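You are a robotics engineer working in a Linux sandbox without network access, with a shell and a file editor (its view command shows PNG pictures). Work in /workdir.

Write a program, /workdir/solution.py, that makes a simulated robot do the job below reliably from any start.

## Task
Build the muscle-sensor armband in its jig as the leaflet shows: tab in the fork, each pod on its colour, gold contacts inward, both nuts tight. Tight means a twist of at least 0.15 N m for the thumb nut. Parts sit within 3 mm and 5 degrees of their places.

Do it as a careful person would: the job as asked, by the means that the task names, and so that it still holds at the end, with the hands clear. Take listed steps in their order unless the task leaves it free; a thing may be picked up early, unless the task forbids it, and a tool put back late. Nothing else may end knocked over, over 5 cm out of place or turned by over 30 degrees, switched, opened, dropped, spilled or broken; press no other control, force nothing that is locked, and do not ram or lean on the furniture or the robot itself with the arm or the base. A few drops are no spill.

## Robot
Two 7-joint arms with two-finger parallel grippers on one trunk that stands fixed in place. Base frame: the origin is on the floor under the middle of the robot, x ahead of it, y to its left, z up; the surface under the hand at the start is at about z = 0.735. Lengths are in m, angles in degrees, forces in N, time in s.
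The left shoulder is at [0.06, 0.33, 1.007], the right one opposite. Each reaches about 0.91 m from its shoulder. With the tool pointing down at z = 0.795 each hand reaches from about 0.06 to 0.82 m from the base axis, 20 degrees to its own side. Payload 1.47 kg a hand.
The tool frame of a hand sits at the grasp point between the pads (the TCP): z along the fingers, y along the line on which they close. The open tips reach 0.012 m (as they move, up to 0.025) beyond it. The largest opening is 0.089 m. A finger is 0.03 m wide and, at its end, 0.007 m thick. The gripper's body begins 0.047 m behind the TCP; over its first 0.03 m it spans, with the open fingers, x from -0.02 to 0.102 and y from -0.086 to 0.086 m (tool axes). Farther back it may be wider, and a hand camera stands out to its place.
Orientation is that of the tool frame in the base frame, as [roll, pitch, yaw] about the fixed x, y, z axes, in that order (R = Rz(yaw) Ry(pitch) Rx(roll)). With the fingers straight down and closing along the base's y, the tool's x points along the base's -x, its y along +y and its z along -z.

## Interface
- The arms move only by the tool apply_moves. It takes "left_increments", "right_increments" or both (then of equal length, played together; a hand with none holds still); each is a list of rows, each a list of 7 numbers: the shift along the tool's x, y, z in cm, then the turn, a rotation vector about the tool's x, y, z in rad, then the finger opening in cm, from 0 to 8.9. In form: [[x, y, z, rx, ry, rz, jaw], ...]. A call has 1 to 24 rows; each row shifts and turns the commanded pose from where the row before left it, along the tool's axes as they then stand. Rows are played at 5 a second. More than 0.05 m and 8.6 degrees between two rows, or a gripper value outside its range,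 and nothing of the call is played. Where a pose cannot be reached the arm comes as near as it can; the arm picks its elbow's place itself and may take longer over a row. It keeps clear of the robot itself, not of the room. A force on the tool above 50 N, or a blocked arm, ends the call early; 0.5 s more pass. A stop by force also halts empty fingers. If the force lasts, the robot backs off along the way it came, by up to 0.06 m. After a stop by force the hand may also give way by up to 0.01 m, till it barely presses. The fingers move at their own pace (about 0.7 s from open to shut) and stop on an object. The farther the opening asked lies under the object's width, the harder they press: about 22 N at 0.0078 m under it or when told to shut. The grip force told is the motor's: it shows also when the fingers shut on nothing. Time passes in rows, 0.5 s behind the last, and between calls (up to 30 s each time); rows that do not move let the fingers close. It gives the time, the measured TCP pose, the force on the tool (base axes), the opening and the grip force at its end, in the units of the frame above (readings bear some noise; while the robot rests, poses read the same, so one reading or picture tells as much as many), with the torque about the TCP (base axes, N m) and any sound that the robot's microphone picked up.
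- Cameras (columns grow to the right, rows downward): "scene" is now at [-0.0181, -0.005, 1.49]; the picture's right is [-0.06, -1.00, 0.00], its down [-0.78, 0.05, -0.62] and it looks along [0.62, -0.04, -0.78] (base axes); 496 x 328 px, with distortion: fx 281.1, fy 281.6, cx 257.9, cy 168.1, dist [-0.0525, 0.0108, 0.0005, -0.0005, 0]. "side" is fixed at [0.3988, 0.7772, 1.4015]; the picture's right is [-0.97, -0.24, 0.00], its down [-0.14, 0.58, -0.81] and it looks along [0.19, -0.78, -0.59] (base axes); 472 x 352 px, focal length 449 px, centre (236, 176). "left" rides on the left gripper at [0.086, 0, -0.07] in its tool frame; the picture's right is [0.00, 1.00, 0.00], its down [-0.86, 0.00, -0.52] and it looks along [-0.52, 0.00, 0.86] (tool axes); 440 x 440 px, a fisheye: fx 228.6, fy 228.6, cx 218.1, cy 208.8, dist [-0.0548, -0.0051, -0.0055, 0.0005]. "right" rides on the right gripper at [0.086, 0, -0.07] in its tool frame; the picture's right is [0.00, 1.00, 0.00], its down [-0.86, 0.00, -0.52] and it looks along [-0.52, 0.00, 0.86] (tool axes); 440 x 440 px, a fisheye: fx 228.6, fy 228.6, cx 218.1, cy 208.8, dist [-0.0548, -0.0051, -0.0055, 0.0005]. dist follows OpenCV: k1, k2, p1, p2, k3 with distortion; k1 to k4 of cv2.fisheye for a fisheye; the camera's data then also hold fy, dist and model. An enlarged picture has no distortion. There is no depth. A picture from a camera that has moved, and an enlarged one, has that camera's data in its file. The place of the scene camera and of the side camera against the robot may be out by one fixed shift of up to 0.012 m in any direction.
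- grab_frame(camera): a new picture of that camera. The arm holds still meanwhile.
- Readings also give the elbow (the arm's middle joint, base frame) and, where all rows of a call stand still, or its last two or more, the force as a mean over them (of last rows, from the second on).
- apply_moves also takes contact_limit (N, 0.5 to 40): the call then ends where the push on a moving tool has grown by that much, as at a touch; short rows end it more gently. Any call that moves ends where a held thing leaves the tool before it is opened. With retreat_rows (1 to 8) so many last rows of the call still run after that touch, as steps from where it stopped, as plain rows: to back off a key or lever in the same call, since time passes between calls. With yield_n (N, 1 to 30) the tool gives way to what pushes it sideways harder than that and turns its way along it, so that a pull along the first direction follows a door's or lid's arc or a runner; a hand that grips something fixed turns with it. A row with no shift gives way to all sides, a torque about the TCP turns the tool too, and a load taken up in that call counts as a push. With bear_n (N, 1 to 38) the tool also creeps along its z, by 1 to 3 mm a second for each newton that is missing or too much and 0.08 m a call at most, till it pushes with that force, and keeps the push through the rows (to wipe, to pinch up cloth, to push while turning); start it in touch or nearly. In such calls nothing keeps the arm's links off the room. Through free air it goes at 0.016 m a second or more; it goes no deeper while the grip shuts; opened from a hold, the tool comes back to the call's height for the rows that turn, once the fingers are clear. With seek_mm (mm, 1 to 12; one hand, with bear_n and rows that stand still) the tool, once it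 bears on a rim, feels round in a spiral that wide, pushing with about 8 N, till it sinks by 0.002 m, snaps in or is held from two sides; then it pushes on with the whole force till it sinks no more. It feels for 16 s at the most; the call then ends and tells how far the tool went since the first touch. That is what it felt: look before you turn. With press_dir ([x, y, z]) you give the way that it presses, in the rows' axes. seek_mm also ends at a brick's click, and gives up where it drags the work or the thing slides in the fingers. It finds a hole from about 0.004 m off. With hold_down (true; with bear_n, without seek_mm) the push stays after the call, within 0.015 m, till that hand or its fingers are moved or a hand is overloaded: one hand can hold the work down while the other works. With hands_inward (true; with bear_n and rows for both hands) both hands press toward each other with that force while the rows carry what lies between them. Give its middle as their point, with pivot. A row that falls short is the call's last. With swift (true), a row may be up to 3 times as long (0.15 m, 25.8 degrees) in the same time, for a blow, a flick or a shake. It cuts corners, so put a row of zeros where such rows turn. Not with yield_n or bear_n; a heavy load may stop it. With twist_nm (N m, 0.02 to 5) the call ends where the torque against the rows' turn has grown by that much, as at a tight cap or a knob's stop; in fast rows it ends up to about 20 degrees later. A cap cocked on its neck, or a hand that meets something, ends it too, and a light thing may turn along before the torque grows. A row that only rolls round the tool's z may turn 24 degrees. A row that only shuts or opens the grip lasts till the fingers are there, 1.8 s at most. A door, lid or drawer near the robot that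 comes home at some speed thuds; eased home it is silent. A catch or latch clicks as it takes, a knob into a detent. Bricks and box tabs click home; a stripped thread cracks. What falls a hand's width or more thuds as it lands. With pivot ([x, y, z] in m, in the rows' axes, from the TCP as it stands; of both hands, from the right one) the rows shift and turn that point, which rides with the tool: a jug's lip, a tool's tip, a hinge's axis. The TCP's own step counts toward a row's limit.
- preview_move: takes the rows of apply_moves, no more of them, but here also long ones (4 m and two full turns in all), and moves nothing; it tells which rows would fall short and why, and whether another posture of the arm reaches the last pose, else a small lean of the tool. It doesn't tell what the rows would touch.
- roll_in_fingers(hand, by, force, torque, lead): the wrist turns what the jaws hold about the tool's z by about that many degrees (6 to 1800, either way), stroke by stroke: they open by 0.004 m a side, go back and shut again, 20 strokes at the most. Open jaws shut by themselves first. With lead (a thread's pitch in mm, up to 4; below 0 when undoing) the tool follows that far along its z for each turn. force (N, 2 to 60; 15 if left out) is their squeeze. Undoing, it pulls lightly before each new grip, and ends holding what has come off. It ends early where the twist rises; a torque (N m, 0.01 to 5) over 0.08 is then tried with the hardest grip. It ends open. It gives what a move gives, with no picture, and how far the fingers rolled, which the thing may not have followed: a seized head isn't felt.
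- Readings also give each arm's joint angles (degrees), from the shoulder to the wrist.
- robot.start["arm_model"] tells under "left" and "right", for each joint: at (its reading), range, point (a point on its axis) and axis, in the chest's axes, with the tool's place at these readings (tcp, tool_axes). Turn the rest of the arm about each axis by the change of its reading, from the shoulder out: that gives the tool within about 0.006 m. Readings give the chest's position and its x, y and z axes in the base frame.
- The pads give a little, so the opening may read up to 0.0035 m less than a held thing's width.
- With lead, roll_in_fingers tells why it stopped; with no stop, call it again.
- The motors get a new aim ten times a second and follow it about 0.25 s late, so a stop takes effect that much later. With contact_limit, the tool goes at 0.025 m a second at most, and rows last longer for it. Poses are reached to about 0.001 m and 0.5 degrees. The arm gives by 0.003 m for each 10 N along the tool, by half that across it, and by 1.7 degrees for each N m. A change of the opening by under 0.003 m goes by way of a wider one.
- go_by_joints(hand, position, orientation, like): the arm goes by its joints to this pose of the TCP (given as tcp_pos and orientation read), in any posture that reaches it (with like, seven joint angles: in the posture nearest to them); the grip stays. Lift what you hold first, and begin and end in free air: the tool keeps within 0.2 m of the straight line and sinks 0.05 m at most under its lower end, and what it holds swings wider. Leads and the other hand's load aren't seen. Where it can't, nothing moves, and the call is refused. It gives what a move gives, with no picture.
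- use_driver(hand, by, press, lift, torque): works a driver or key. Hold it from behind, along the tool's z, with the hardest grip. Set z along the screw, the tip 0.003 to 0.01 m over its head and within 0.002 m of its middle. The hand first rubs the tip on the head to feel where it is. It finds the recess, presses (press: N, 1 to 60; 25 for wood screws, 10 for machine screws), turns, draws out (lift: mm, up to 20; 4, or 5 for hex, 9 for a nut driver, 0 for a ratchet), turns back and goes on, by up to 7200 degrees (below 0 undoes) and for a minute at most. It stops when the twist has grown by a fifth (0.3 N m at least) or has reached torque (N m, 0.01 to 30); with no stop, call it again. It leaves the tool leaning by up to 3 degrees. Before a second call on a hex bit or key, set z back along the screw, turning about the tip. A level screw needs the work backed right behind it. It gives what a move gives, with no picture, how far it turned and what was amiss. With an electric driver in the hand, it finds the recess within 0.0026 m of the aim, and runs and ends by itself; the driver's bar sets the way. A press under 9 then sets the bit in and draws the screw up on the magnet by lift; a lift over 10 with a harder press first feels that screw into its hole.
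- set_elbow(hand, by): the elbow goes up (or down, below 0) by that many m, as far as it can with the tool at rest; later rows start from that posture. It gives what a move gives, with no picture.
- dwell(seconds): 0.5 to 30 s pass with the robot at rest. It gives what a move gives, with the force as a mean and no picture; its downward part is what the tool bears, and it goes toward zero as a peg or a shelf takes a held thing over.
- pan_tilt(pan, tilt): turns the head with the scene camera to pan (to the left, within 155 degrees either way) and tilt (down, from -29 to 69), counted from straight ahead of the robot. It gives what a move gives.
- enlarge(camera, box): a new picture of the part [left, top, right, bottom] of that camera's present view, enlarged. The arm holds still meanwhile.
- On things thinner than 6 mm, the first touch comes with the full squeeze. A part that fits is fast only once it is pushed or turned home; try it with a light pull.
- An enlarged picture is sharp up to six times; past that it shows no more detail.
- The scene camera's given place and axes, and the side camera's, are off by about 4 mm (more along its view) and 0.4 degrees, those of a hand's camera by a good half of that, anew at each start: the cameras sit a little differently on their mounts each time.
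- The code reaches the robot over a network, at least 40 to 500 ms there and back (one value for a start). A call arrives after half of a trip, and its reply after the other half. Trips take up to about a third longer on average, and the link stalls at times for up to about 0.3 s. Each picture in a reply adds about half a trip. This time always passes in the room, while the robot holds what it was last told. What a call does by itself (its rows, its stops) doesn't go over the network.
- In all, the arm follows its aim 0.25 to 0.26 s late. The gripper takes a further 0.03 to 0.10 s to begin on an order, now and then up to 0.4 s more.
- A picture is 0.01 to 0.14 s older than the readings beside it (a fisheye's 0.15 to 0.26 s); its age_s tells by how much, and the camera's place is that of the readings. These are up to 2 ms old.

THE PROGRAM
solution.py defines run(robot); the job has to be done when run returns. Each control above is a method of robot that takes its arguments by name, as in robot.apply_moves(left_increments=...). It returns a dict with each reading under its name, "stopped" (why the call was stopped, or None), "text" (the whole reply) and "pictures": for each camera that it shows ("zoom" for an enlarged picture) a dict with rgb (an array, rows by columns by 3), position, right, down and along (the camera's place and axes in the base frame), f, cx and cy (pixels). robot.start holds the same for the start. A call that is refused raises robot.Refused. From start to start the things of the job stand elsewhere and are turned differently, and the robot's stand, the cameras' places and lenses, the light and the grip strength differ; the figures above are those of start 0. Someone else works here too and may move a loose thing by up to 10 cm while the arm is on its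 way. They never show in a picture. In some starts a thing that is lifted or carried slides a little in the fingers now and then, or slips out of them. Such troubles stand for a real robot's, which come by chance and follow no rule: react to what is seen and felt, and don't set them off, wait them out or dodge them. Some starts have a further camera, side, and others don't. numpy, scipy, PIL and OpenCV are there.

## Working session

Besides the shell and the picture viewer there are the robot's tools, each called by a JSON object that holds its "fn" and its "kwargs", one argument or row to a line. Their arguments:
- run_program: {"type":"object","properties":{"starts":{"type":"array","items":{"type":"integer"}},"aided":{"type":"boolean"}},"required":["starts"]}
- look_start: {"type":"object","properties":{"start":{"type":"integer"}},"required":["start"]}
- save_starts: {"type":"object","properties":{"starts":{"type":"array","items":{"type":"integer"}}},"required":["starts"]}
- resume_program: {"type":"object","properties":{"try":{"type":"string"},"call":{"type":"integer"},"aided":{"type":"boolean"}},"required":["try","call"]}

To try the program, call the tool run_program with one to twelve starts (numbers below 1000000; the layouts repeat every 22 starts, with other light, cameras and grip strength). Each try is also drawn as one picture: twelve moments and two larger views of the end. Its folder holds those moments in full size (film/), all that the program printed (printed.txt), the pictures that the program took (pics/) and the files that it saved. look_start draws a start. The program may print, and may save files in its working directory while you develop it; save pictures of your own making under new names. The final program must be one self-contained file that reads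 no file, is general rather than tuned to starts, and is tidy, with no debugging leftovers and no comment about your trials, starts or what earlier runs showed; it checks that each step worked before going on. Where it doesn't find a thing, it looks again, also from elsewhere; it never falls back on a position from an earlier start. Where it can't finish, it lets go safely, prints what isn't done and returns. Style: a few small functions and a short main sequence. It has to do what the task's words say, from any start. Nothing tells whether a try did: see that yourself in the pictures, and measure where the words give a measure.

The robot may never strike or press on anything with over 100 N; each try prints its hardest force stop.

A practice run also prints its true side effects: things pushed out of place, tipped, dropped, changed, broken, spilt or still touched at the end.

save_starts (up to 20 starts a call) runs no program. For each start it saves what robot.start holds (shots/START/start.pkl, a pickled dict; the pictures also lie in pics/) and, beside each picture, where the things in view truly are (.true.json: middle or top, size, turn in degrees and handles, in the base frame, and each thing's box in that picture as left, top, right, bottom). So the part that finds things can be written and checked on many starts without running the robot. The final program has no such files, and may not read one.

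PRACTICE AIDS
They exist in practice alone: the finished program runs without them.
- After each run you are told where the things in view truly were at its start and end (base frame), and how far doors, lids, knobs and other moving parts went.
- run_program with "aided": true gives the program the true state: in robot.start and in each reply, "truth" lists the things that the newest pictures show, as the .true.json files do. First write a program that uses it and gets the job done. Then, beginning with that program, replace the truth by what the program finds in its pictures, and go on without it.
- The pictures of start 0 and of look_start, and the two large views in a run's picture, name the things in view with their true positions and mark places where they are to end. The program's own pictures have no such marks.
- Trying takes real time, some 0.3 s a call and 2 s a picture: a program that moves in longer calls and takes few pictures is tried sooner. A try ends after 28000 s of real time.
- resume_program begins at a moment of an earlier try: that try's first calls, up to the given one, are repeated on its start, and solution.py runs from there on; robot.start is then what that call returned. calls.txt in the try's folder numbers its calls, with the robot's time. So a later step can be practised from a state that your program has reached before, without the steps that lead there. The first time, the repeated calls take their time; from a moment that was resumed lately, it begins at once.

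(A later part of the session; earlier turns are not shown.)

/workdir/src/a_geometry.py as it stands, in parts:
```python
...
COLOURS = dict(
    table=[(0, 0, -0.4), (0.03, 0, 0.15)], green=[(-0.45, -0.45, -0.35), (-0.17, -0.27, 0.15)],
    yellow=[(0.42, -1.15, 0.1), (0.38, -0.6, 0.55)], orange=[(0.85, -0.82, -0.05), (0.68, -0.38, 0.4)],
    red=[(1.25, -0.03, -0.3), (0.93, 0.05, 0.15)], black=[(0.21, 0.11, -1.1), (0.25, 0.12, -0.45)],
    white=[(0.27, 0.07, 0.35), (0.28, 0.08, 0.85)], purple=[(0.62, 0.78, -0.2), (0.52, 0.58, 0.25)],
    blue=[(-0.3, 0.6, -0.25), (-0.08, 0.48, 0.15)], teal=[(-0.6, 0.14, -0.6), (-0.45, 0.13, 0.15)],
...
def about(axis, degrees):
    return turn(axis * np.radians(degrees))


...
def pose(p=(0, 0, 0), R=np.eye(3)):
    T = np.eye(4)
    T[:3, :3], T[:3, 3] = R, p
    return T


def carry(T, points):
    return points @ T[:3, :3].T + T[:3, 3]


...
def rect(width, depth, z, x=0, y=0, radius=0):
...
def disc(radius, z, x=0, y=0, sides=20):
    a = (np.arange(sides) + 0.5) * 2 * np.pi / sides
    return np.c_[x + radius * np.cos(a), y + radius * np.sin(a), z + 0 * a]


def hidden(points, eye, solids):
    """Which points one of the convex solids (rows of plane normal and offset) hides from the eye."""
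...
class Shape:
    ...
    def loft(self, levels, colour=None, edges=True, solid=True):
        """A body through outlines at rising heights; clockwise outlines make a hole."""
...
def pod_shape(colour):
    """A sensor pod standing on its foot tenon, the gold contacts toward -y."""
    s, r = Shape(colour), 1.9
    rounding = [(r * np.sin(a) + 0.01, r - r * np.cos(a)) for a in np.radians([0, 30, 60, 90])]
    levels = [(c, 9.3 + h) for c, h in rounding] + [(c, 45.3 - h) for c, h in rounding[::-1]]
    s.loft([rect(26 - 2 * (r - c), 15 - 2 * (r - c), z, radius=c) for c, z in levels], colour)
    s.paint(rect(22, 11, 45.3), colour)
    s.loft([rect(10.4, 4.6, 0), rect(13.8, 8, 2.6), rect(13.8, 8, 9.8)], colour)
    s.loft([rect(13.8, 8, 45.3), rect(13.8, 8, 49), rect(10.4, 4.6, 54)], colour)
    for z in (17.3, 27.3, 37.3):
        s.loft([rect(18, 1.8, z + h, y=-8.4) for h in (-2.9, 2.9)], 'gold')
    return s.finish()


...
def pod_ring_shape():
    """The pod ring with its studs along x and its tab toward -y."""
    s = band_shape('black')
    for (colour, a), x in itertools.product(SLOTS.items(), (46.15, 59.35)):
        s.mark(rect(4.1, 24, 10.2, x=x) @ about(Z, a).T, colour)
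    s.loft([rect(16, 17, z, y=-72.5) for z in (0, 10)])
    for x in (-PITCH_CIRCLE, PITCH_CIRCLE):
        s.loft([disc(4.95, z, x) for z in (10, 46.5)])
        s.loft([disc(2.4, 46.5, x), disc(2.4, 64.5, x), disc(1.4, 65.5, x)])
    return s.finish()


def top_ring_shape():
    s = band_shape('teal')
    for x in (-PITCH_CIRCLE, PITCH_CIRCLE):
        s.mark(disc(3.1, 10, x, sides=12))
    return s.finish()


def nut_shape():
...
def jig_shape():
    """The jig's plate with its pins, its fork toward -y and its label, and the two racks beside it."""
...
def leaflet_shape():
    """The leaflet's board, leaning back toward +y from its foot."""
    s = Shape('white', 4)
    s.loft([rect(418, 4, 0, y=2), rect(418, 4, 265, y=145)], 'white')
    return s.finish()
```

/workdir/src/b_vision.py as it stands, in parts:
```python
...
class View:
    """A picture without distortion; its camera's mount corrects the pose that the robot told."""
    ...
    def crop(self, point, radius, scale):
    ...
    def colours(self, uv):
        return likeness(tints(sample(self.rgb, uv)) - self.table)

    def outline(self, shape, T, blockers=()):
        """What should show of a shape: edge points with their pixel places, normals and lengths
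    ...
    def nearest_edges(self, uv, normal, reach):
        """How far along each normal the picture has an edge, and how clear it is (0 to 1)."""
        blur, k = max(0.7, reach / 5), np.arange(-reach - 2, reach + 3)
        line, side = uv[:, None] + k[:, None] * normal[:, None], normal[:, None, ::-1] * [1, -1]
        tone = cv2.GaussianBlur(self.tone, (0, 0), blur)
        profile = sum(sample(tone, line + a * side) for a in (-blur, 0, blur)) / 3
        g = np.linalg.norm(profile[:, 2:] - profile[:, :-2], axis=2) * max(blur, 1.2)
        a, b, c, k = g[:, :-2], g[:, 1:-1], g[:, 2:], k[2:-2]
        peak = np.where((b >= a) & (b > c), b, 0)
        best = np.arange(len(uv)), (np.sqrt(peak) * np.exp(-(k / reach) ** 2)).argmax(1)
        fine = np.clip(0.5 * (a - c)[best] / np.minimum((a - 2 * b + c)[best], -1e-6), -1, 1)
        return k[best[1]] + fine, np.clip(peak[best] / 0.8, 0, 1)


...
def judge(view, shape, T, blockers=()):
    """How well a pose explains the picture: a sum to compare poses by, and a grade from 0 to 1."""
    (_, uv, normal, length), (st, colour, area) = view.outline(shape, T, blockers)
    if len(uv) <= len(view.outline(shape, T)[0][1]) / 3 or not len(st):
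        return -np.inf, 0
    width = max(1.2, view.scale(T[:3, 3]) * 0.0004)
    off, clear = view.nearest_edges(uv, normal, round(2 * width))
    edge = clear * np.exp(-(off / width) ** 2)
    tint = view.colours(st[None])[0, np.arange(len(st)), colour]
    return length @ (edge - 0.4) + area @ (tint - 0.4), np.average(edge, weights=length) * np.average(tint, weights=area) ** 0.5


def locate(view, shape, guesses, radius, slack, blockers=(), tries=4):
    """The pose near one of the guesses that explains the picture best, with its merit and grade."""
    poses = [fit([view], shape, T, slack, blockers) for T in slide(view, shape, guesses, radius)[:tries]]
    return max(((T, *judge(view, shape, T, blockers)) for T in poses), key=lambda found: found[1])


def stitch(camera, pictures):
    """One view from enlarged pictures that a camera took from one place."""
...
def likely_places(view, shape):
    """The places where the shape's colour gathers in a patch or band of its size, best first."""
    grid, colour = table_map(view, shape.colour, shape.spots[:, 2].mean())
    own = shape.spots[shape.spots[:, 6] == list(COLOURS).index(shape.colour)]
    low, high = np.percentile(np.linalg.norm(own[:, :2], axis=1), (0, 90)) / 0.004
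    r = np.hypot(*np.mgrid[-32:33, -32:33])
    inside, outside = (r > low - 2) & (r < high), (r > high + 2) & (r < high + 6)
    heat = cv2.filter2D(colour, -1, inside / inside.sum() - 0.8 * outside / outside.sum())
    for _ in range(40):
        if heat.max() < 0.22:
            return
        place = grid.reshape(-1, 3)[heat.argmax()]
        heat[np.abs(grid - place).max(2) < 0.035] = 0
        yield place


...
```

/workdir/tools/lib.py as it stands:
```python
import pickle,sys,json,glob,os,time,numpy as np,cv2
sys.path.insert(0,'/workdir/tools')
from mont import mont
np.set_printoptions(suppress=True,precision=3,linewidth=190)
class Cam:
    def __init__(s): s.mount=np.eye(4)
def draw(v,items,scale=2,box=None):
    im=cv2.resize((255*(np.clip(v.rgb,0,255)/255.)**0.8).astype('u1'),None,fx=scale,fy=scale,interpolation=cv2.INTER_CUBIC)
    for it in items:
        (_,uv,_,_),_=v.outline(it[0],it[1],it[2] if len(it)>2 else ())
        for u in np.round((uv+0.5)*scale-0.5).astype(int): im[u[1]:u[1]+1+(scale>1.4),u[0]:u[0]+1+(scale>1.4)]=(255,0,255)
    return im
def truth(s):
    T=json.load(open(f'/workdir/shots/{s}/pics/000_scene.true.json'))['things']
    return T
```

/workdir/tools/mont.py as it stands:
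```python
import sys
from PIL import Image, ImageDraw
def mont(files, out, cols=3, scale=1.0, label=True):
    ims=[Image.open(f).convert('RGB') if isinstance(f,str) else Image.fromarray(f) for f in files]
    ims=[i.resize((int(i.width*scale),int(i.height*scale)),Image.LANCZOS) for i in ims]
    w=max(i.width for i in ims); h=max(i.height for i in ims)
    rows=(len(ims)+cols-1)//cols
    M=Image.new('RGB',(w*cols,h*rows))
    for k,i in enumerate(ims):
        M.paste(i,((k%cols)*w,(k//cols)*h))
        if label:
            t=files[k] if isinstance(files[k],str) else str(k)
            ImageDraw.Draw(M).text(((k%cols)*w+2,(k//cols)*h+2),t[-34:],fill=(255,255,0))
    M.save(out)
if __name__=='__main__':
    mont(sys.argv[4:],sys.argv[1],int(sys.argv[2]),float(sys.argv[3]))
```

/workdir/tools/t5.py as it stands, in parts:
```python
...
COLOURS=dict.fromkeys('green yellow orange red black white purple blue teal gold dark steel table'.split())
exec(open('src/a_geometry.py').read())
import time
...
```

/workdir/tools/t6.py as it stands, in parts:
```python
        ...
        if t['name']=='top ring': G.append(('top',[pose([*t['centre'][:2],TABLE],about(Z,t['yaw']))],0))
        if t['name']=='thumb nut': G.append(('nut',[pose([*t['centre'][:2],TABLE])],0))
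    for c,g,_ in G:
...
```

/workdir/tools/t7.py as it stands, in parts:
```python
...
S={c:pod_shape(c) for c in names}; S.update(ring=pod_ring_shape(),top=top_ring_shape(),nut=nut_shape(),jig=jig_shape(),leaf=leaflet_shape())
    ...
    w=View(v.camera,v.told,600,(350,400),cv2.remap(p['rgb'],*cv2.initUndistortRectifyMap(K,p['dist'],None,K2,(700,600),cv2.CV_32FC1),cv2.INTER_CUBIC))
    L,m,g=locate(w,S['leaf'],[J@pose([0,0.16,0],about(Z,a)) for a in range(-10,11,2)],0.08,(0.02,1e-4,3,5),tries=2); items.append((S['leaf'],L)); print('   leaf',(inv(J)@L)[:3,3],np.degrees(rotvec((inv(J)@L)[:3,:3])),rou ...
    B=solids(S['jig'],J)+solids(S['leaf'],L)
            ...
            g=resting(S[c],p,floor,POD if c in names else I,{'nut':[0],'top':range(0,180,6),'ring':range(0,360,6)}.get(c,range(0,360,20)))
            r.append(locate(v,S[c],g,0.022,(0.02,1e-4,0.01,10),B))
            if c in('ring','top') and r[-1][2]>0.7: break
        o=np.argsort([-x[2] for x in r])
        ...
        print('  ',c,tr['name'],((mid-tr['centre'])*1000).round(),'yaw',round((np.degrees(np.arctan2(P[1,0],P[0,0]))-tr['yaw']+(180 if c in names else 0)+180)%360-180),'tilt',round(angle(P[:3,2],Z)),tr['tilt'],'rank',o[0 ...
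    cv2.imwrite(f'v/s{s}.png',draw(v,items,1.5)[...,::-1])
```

```bash
cd /workdir && python - <<'E'
s=open('src/a_geometry.py').read()
s=s.replace("""for c, z in levels], colour)
""","""for c, z in levels], colour, solid=False)
    s.loft([rect(24.8, 13.8, z) for z in (9.9, 44.7)], edges=False)
""")
s=s.replace("""        s.loft([disc(4.95, z, x) for z in (10, 46.5)])
        s.loft([disc(2.4, 46.5, x), disc(2.4, 64.5, x), disc(1.4, 65.5, x)])""","""        s.loft([disc(5, z, x, sides=12) for z in (10, 46.5)])
        s.loft([disc(r, z, x, sides=10) for r, z in ((2.45, 46.5), (2.45, 64.5), (1.45, 65.5))])""")
open('src/a_geometry.py','w').write(s)
s=open('src/b_vision.py').read()
s=s.replace("(r > high + 2) & (r < high + 6)","(r > high + 2) & (r < high + 6) | (r < low - 4)")
s=s.replace("np.clip(peak[best] / 0.8, 0, 1)","np.clip(peak[best] / 0.5, 0, 1)")
s=s.replace("""    return length @ (edge - 0.4) + area @ (tint - 0.4), np.average(edge, weights=length) * np.average(tint, weights=area) ** 0.5""","""    own = area * (colour == list(COLOURS).index(shape.colour)) + 1e-9
    grade = np.average(edge, weights=length) * np.average(tint, weights=own) ** 0.5
    return length @ (edge - 0.5) + area @ (tint - 0.4), grade""")
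open('src/b_vision.py','w').write(s)
s=open('tools/t7.py').read()
s=s.replace("(0.02,1e-4,3,5),tries=2","(0.02,1e-4,0.2,5),tries=2")
s=s.replace("            if c in('ring','top') and","            if hidden(carry(r[-1][0],S[c].middle[None]),eye,B)[0]: r.pop(); continue\n            if c not in('white','black','nut') and")
s=s.replace("(0.02,1e-4,0.01,10),B))","(0.02,1e-4,0.01,10),B,tries=3))")
s=s.replace("    cv2.imwrite","    sys.stdout.flush(); cv2.imwrite")
open('tools/t7.py','w').write(s)
E
export OMP_NUM_THREADS=1 OPENBLAS_NUM_THREADS=1; (python tools/t7.py 0 1 2 3 4 5 > v/o1.txt 2>&1 &  python tools/t7.py 6 7 8 9 10 > v/o2.txt 2>&1; wait); cat v/o1.txt v/o2.txt | awk '/white|black|nut|leaf|ring pod/ || /grade 0\.[0-6]/' | sed 's/sensor pod//; s/thumb nut/N/'
```

```text
   leaf [-0.024  0.135 -0.   ] [-0.377  0.003  2.008] 0.65 4.9
   ring pod ring [  0. -11.  -0.] yaw 0 tilt 0 0 rank 12 13 grade 0.78 ['0.26', '0.22', '0.22'] 24.7
   yellow  [ -2. 123. -14.] yaw -66 tilt 90 0 rank 5 15 grade 0.58 ['0.57', '0.56', '0.56'] 12.4
   green  [ 2. -4.  0.] yaw 178 tilt 0 0 rank 1 7 grade 0.56 ['0.48', '0.47', '0.42'] 4.8
   blue  [ 3. -2. -0.] yaw 0 tilt 0 0 rank 1 8 grade 0.69 ['0.38', '0.38', '0.36'] 5.5
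   purple  [ 4. -3. -0.] yaw 1 tilt 0 0 rank 0 3 grade 0.68 ['0.10'] 2.2
   white  [ 3. -3. -0.] yaw 1 tilt 0 0 rank 3 20 grade 0.74 ['0.49', '0.46', '0.46'] 20.7
   black  [ 1. -4. -0.] yaw -1 tilt 0 0 rank 1 35 grade 0.83 ['0.60', '0.59', '0.54'] 29.5
   nut N [ 2. -4. -0.] yaw -27 tilt 0 0 rank 3 23 grade 0.90 ['0.88', '0.60', '0.55'] 2.6
   leaf [0.039 0.164 0.   ] [ 0.1   -0.065  3.513] 0.6 4.7
   ring pod ring [13. 11. -0.] yaw 0 tilt 0 0 rank 2 3 grade 0.80 ['0.22', '0.17'] 5.7
   white  [ 98. -87. -14.] yaw -162 tilt 90 0 rank 16 23 grade 0.52 ['0.51', '0.47', '0.46'] 25.2
   black pod ring [-88. 329. -20.] yaw 147 tilt 90 0 rank 0 34 grade 0.70 ['0.67', '0.51', '0.51'] 33.6
   nut N [20.  8. -0.] yaw 177 tilt 0 0 rank 1 22 grade 0.91 ['0.88', '0.59', '0.56'] 3.0
   leaf [-0.026  0.163  0.   ] [0.368 0.558 0.55 ] 0.57 4.8
   ring pod ring [ 7. 16. -0.] yaw 0 tilt 0 0 rank 3 4 grade 0.77 ['0.22', '0.20', '0.17'] 7.5
   red  [ 3. 11. -0.] yaw 0 tilt 0 0 rank 0 3 grade 0.67 ['0.01'] 2.4
   green  [ 4.  9. -0.] yaw 1 tilt 0 0 rank 0 5 grade 0.66 ['0.40', '0.38', '0.36'] 3.8
   purple  [ 1. 12. -0.] yaw 0 tilt 0 0 rank 0 3 grade 0.66 ['0.20'] 2.3
   white  [ 2.  9. -0.] yaw 178 tilt 0 0 rank 4 23 grade 0.72 ['0.57', '0.46', '0.40'] 19.9
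   black  [ 2. 11. -0.] yaw -2 tilt 0 0 rank 2 38 grade 0.83 ['0.68', '0.67', '0.62'] 26.7
   nut N [ 5. 10. -0.] yaw -131 tilt 0 0 rank 0 23 grade 0.90 ['0.90', '0.54', '0.51'] 3.0
   leaf [0.001 0.164 0.   ] [0.347 0.057 0.061] 0.7 4.7
   ring pod ring [ 5. 12. -0.] yaw 0 tilt 0 0 rank 4 5 grade 0.79 ['0.23', '0.22', '0.20'] 9.6
   red  [ 5.  4. -0.] yaw 1 tilt 0 0 rank 2 3 grade 0.64 ['0.06'] 2.5
   orange  [ 5.  4. -0.] yaw -179 tilt 0 0 rank 0 3 grade 0.53 ['0.33', '0.14'] 2.7
   yellow  [14.  4. -8.] yaw 178 tilt 0 0 rank 2 15 grade 0.65 ['0.52', '0.51', '0.50'] 12.1
   white  [12.  6. -8.] yaw 0 tilt 0 0 rank 12 20 grade 0.65 ['0.51', '0.50', '0.48'] 26.0
   black  [ 4.  4. -0.] yaw 0 tilt 0 0 rank 1 37 grade 0.73 ['0.68', '0.67', '0.64'] 29.3
   nut N [ 6.  4. -0.] yaw 53 tilt 0 0 rank 1 21 grade 0.92 ['0.88', '0.58', '0.56'] 2.7
   leaf [0.032 0.159 0.   ] [ 0.141 -0.005 -0.481] 0.61 4.9
   ring pod ring [15. -1. -0.] yaw -1 tilt 0 0 rank 2 3 grade 0.81 ['0.19', '0.13'] 5.2
   white  [ 8. -4. -0.] yaw -4 tilt 0 0 rank 15 21 grade 0.65 ['0.56', '0.50', '0.45'] 25.3
   black  [ 3. -4.  0.] yaw 0 tilt 0 0 rank 28 33 grade 0.68 ['0.64', '0.64', '0.51'] 28.5
   nut N [ 6. -3. -0.] yaw -140 tilt 0 0 rank 2 21 grade 0.90 ['0.87', '0.58', '0.57'] 3.2
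   leaf [0.014 0.15  0.   ] [ 0.355  0.327 -4.135] 0.63 5.0
   ring pod ring [ 1.  5. -0.] yaw -1 tilt 0 0 rank 2 3 grade 0.80 ['0.19', '0.16'] 5.4
   blue  [ 9.  3. -0.] yaw 0 tilt 0 0 rank 1 11 grade 0.69 ['0.40', '0.40', '0.40'] 7.2
   purple  [ 8.  3. -0.] yaw 1 tilt 0 0 rank 0 2 grade 0.59 ['0.03'] 1.4
   white  [ 9.  3. -0.] yaw 1 tilt 0 0 rank 13 21 grade 0.63 ['0.57', '0.56', '0.51'] 16.1
   black  [-251.  278.  -14.] yaw 167 tilt 90 0 rank 9 34 grade 0.69 ['0.68', '0.54', '0.49'] 20.4
   nut N [ 8.  3. -0.] yaw -76 tilt 0 0 rank 0 21 grade 0.90 ['0.89', '0.62', '0.53'] 1.9
   leaf [0.013 0.158 0.   ] [0.428 0.178 1.575] 0.6 4.5
   ring pod ring [ 20. -11.  -0.] yaw 0 tilt 0 0 rank 2 3 grade 0.80 ['0.20', '0.11'] 5.4
   green  [26. -7. -0.] yaw 0 tilt 0 0 rank 2 7 grade 0.69 ['0.45', '0.43', '0.29'] 5.8
   purple  [27. -7. -0.] yaw 1 tilt 0 0 rank 0 3 grade 0.66 ['0.18'] 2.6
   white  [34. -4. -8.] yaw -1 tilt 0 0 rank 6 20 grade 0.63 ['0.48', '0.47', '0.46'] 26.1
   black  [22. -6. -0.] yaw -3 tilt 0 0 rank 25 34 grade 0.82 ['0.66', '0.66', '0.53'] 25.2
   nut N [23. -5. -0.] yaw -65 tilt 0 0 rank 1 23 grade 0.93 ['0.91', '0.62', '0.57'] 2.8
   leaf [0.001 0.169 0.   ] [ 0.123 -0.064  0.295] 0.65 4.6
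   ring pod ring [11. -3. -0.] yaw 0 tilt 0 0 rank 8 9 grade 0.77 ['0.22', '0.22', '0.21'] 16.0
   blue  [ 13.  -0. -10.] yaw -3 tilt 0 0 rank 0 8 grade 0.68 ['0.38', '0.36', '0.36'] 6.3
   purple  [ 6.  2. -0.] yaw 1 tilt 0 0 rank 0 3 grade 0.66 ['0.21'] 2.4
   white  [ 6. 17.  0.] yaw 176 tilt 0 0 rank 19 22 grade 0.54 ['0.53', '0.48', '0.48'] 22.4
   black  [ 6.  1. -0.] yaw 2 tilt 0 0 rank 8 36 grade 0.69 ['0.68', '0.68', '0.65'] 31.7
   nut N [ 7.  3. -0.] yaw 176 tilt 0 0 rank 0 26 grade 0.91 ['0.90', '0.58', '0.57'] 3.6
   leaf [0.052 0.151 0.   ] [-0.19  -0.35  -2.693] 0.6 5.1
   ring pod ring [ 8. 14. -0.] yaw 0 tilt 0 0 rank 5 6 grade 0.79 ['0.26', '0.25', '0.20'] 11.6
   orange  [ 7.  6. -0.] yaw -1 tilt 0 0 rank 0 2 grade 0.61 ['0.18'] 1.7
   blue  [ 5.  6. -0.] yaw 0 tilt 0 0 rank 2 11 grade 0.69 ['0.40', '0.37', '0.37'] 8.6
   white  [-15.  28. -26.] yaw -139 tilt 90 0 rank 14 20 grade 0.56 ['0.50', '0.49', '0.45'] 24.0
   black  [ 6.  5. -0.] yaw 3 tilt 0 0 rank 1 34 grade 0.84 ['0.70', '0.65', '0.50'] 25.5
   nut N [ 4.  5. -0.] yaw 87 tilt 0 0 rank 0 22 grade 0.87 ['0.86', '0.62', '0.51'] 2.9
   leaf [-0.034  0.153  0.   ] [ 0.354 -0.029  1.169] 0.68 4.6
   ring pod ring [ 4.  3. -0.] yaw 0 tilt 0 0 rank 10 11 grade 0.79 ['0.28', '0.23', '0.22'] 20.6
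   red  [-3.  1. -0.] yaw 0 tilt 0 0 rank 1 3 grade 0.68 ['0.01'] 2.4
   orange  [  7.  -2. -10.] yaw 1 tilt 0 0 rank 3 5 grade 0.67 ['0.33', '0.25', '0.11'] 4.2
   green  [-3.  2. -0.] yaw 0 tilt 0 0 rank 1 6 grade 0.67 ['0.53', '0.49', '0.48'] 4.9
   white  [-4.  0. -0.] yaw 0 tilt 0 0 rank 2 23 grade 0.85 ['0.50', '0.49', '0.49'] 26.6
   black  [-3.  3. -0.] yaw -1 tilt 0 0 rank 6 38 grade 0.72 ['0.68', '0.65', '0.53'] 29.1
   nut N [-4.  2. -0.] yaw 142 tilt 0 0 rank 1 25 grade 0.92 ['0.91', '0.55', '0.52'] 3.1
   leaf [-0.007  0.121  0.   ] [-0.353 -0.132 -1.937] 0.61 4.4
   ring pod ring [ 2.  6. -0.] yaw 0 tilt 0 0 rank 4 5 grade 0.78 ['0.26', '0.15', '0.15'] 8.9
   yellow  [-5.  6. -0.] yaw 0 tilt 0 0 rank 0 16 grade 0.69 ['0.55', '0.53', '0.51'] 11.8
   white  [-6.  5. -0.] yaw 5 tilt 0 0 rank 9 23 grade 0.70 ['0.50', '0.48', '0.47'] 22.4
   black  [-7.  6. -0.] yaw 0 tilt 0 0 rank 12 37 grade 0.75 ['0.68', '0.66', '0.54'] 30.1
   nut N [-5.  5. -0.] yaw 160 tilt 0 0 rank 0 24 grade 0.88 ['0.88', '0.59', '0.57'] 2.8
```

```bash
cd /workdir && cat > tools/prep.py <<'E'
# calibrated scene views (mount from the true part places) for offline work
exec(open('tools/lib.py').read())
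for f in ('a_geometry','b_vision'): exec(open(f'src/{f}.py').read())
names='red orange yellow green blue purple white black'.split()
S={c:pod_shape(c) for c in names}; S.update(ring=pod_ring_shape(),top=top_ring_shape(),nut=nut_shape(),jig=jig_shape(),leaf=leaflet_shape())
I=[np.eye(3)]
out={}
for s in range(11):
    d=pickle.load(open(f'runs/006_start{s}/tiles.pkl','rb')); v=stitch(Cam(),d['tiles']); T=truth(s)
    p=next(likely_places(v,S['jig']))
    Js,m,g=locate(v,S['jig'],[pose([*p[:2],TABLE+h],about(Z,a)) for h in (-0.016,0,0.016) for a in (-90,)],0.06,(0.02,0.02,0.4,5),tries=2)
    eye=v.pose[:3,3]; J=pose(eye+(Js[:3,3]-eye)*(TABLE-eye[2])/(Js[2,3]-eye[2]),about(Z,-90))
    v.camera.mount=inv(v.told)@J@inv(Js)@v.pose
    e=[locate(v,S['nut'],[pose([*t['centre'][:2],TABLE])],0.03,(0.02,1e-4,0.01,10))[0][:3,3]-[*t['centre'][:2],TABLE] for t in T if t['name']=='thumb nut']
    e=np.mean(e,0); J=pose(-e)@J; v.camera.mount=inv(v.told)@J@inv(Js)@v.told
    P={}
    for c,t in zip(names,[t for t in T if t['name']=='sensor pod']):
        if t['tilt']==0: P[c]=pose([*t['centre'][:2],t['foot_top_z'][0]],about(Z,t['yaw']+180))@pose([0,0.001,0])
    p=d['scene']; K=np.array([[p['f'],0,p['cx']],[0,p['fy'],p['cy']],[0,0,1]]); K2=np.array([[600,0,350],[0,600,400],[0,0,1]])
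    w=View(v.camera,v.told,600,(350,400),cv2.remap(p['rgb'],*cv2.initUndistortRectifyMap(K,p['dist'],None,K2,(700,600),cv2.CV_32FC1),cv2.INTER_CUBIC))
    L=locate(w,S['leaf'],[J@pose([0,0.16,0],about(Z,a)) for a in range(-10,11,2)],0.08,(0.02,1e-4,0.2,5),tries=2)[0]
    out[s]=dict(mount=v.camera.mount,J=J,L=L,P=P); print(s,J[:3,3],v.camera.mount[:3,3]*1000)
pickle.dump(out,open('v/prep.pkl','wb'))
E
python tools/prep.py
cat > tools/t9.py <<'E'
exec(open('tools/lib.py').read())
for f in ('a_geometry','b_vision'): exec(open(f'src/{f}.py').read())
R=pickle.load(open('v/prep.pkl','rb')); ims=[]
for c,ss in (('white',(1,4,5,7,8,6)),('black',(1,4,7,9)),('purple',(5,)),('orange',(8,))):
  sh=pod_shape(c)
  for s in ss:
    d=pickle.load(open(f'runs/006_start{s}/tiles.pkl','rb')); v=stitch(Cam(),d['tiles']); v.camera.mount=R[s]['mount']
    T,m,g=locate(v,sh,[R[s]['P'][c]],0.003,(0.02,1e-4,0.01,10))
    w=v.crop(carry(T,sh.middle),0.032,5000); im=cv2.resize(np.clip(w.rgb,0,255).astype('u1'),None,fx=4,fy=4,interpolation=cv2.INTER_CUBIC); ov=im.copy()
    (_,uv,n,l),(st,col,area)=w.outline(sh,T); off,clear=w.nearest_edges(uv,n,2); e=clear*np.exp(-(off/1.2)**2)
    for u,x in zip(np.round((uv+.5)*4-.5).astype(int),e): cv2.circle(ov,tuple(map(int,u)),1,(int(255*(1-x)),int(255*x),0),-1)
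    tint=w.colours(st[None])[0,np.arange(len(st)),col]
    print(c,s,round(m),round(g,2),np.average(e,weights=l).round(2),tint[col!=10].mean().round(2),tint[col==10].mean().round(2))
    ims+= [im,ov]
mont(ims,'v/a.png',6,1,False)
E
python tools/t9.py 2>&1 | grep -v Warn
```

```text
0 [0.654 0.001 0.735] [-5.938  4.099  4.709]
1 [0.733 0.099 0.735] [  6.409 -16.677  25.546]
2 [0.654 0.201 0.735] [ 2.057  0.528 20.397]
3 [0.654 0.1   0.735] [ 4.788  5.286 10.59 ]
4 [0.654 0.1   0.735] [0.012 0.341 4.503]
5 [0.654 0.1   0.735] [ 2.493  3.113 10.505]
6 [0.654 0.1   0.735] [-8.236  4.993  6.644]
7 [ 0.654 -0.     0.735] [-2.011  2.159  8.901]
8 [0.654 0.1   0.735] [2.492 4.002 4.778]
9 [0.654 0.    0.735] [ 0.273 -0.942  9.784]
10 [0.654 0.1   0.735] [ 3.596 -0.194  5.01 ]
white 1 -78 0.2 0.37 0.31 0.02
white 4 154 0.66 0.66 0.87 0.94
white 5 118 0.63 0.65 0.84 1.0
white 7 72 0.65 0.65 0.99 0.06
white 8 122 0.61 0.65 0.81 1.0
white 6 130 0.59 0.64 0.86 1.0
black 1 -89 0.18 0.33 0.28 0.01
black 4 92 0.68 0.63 1.0 0.54
black 7 101 0.69 0.65 1.0 0.9
black 9 84 0.72 0.72 1.0 0.26
purple 5 105 0.62 0.63 0.9 0.87
orange 8 77 0.61 0.57 1.0 0.91
```

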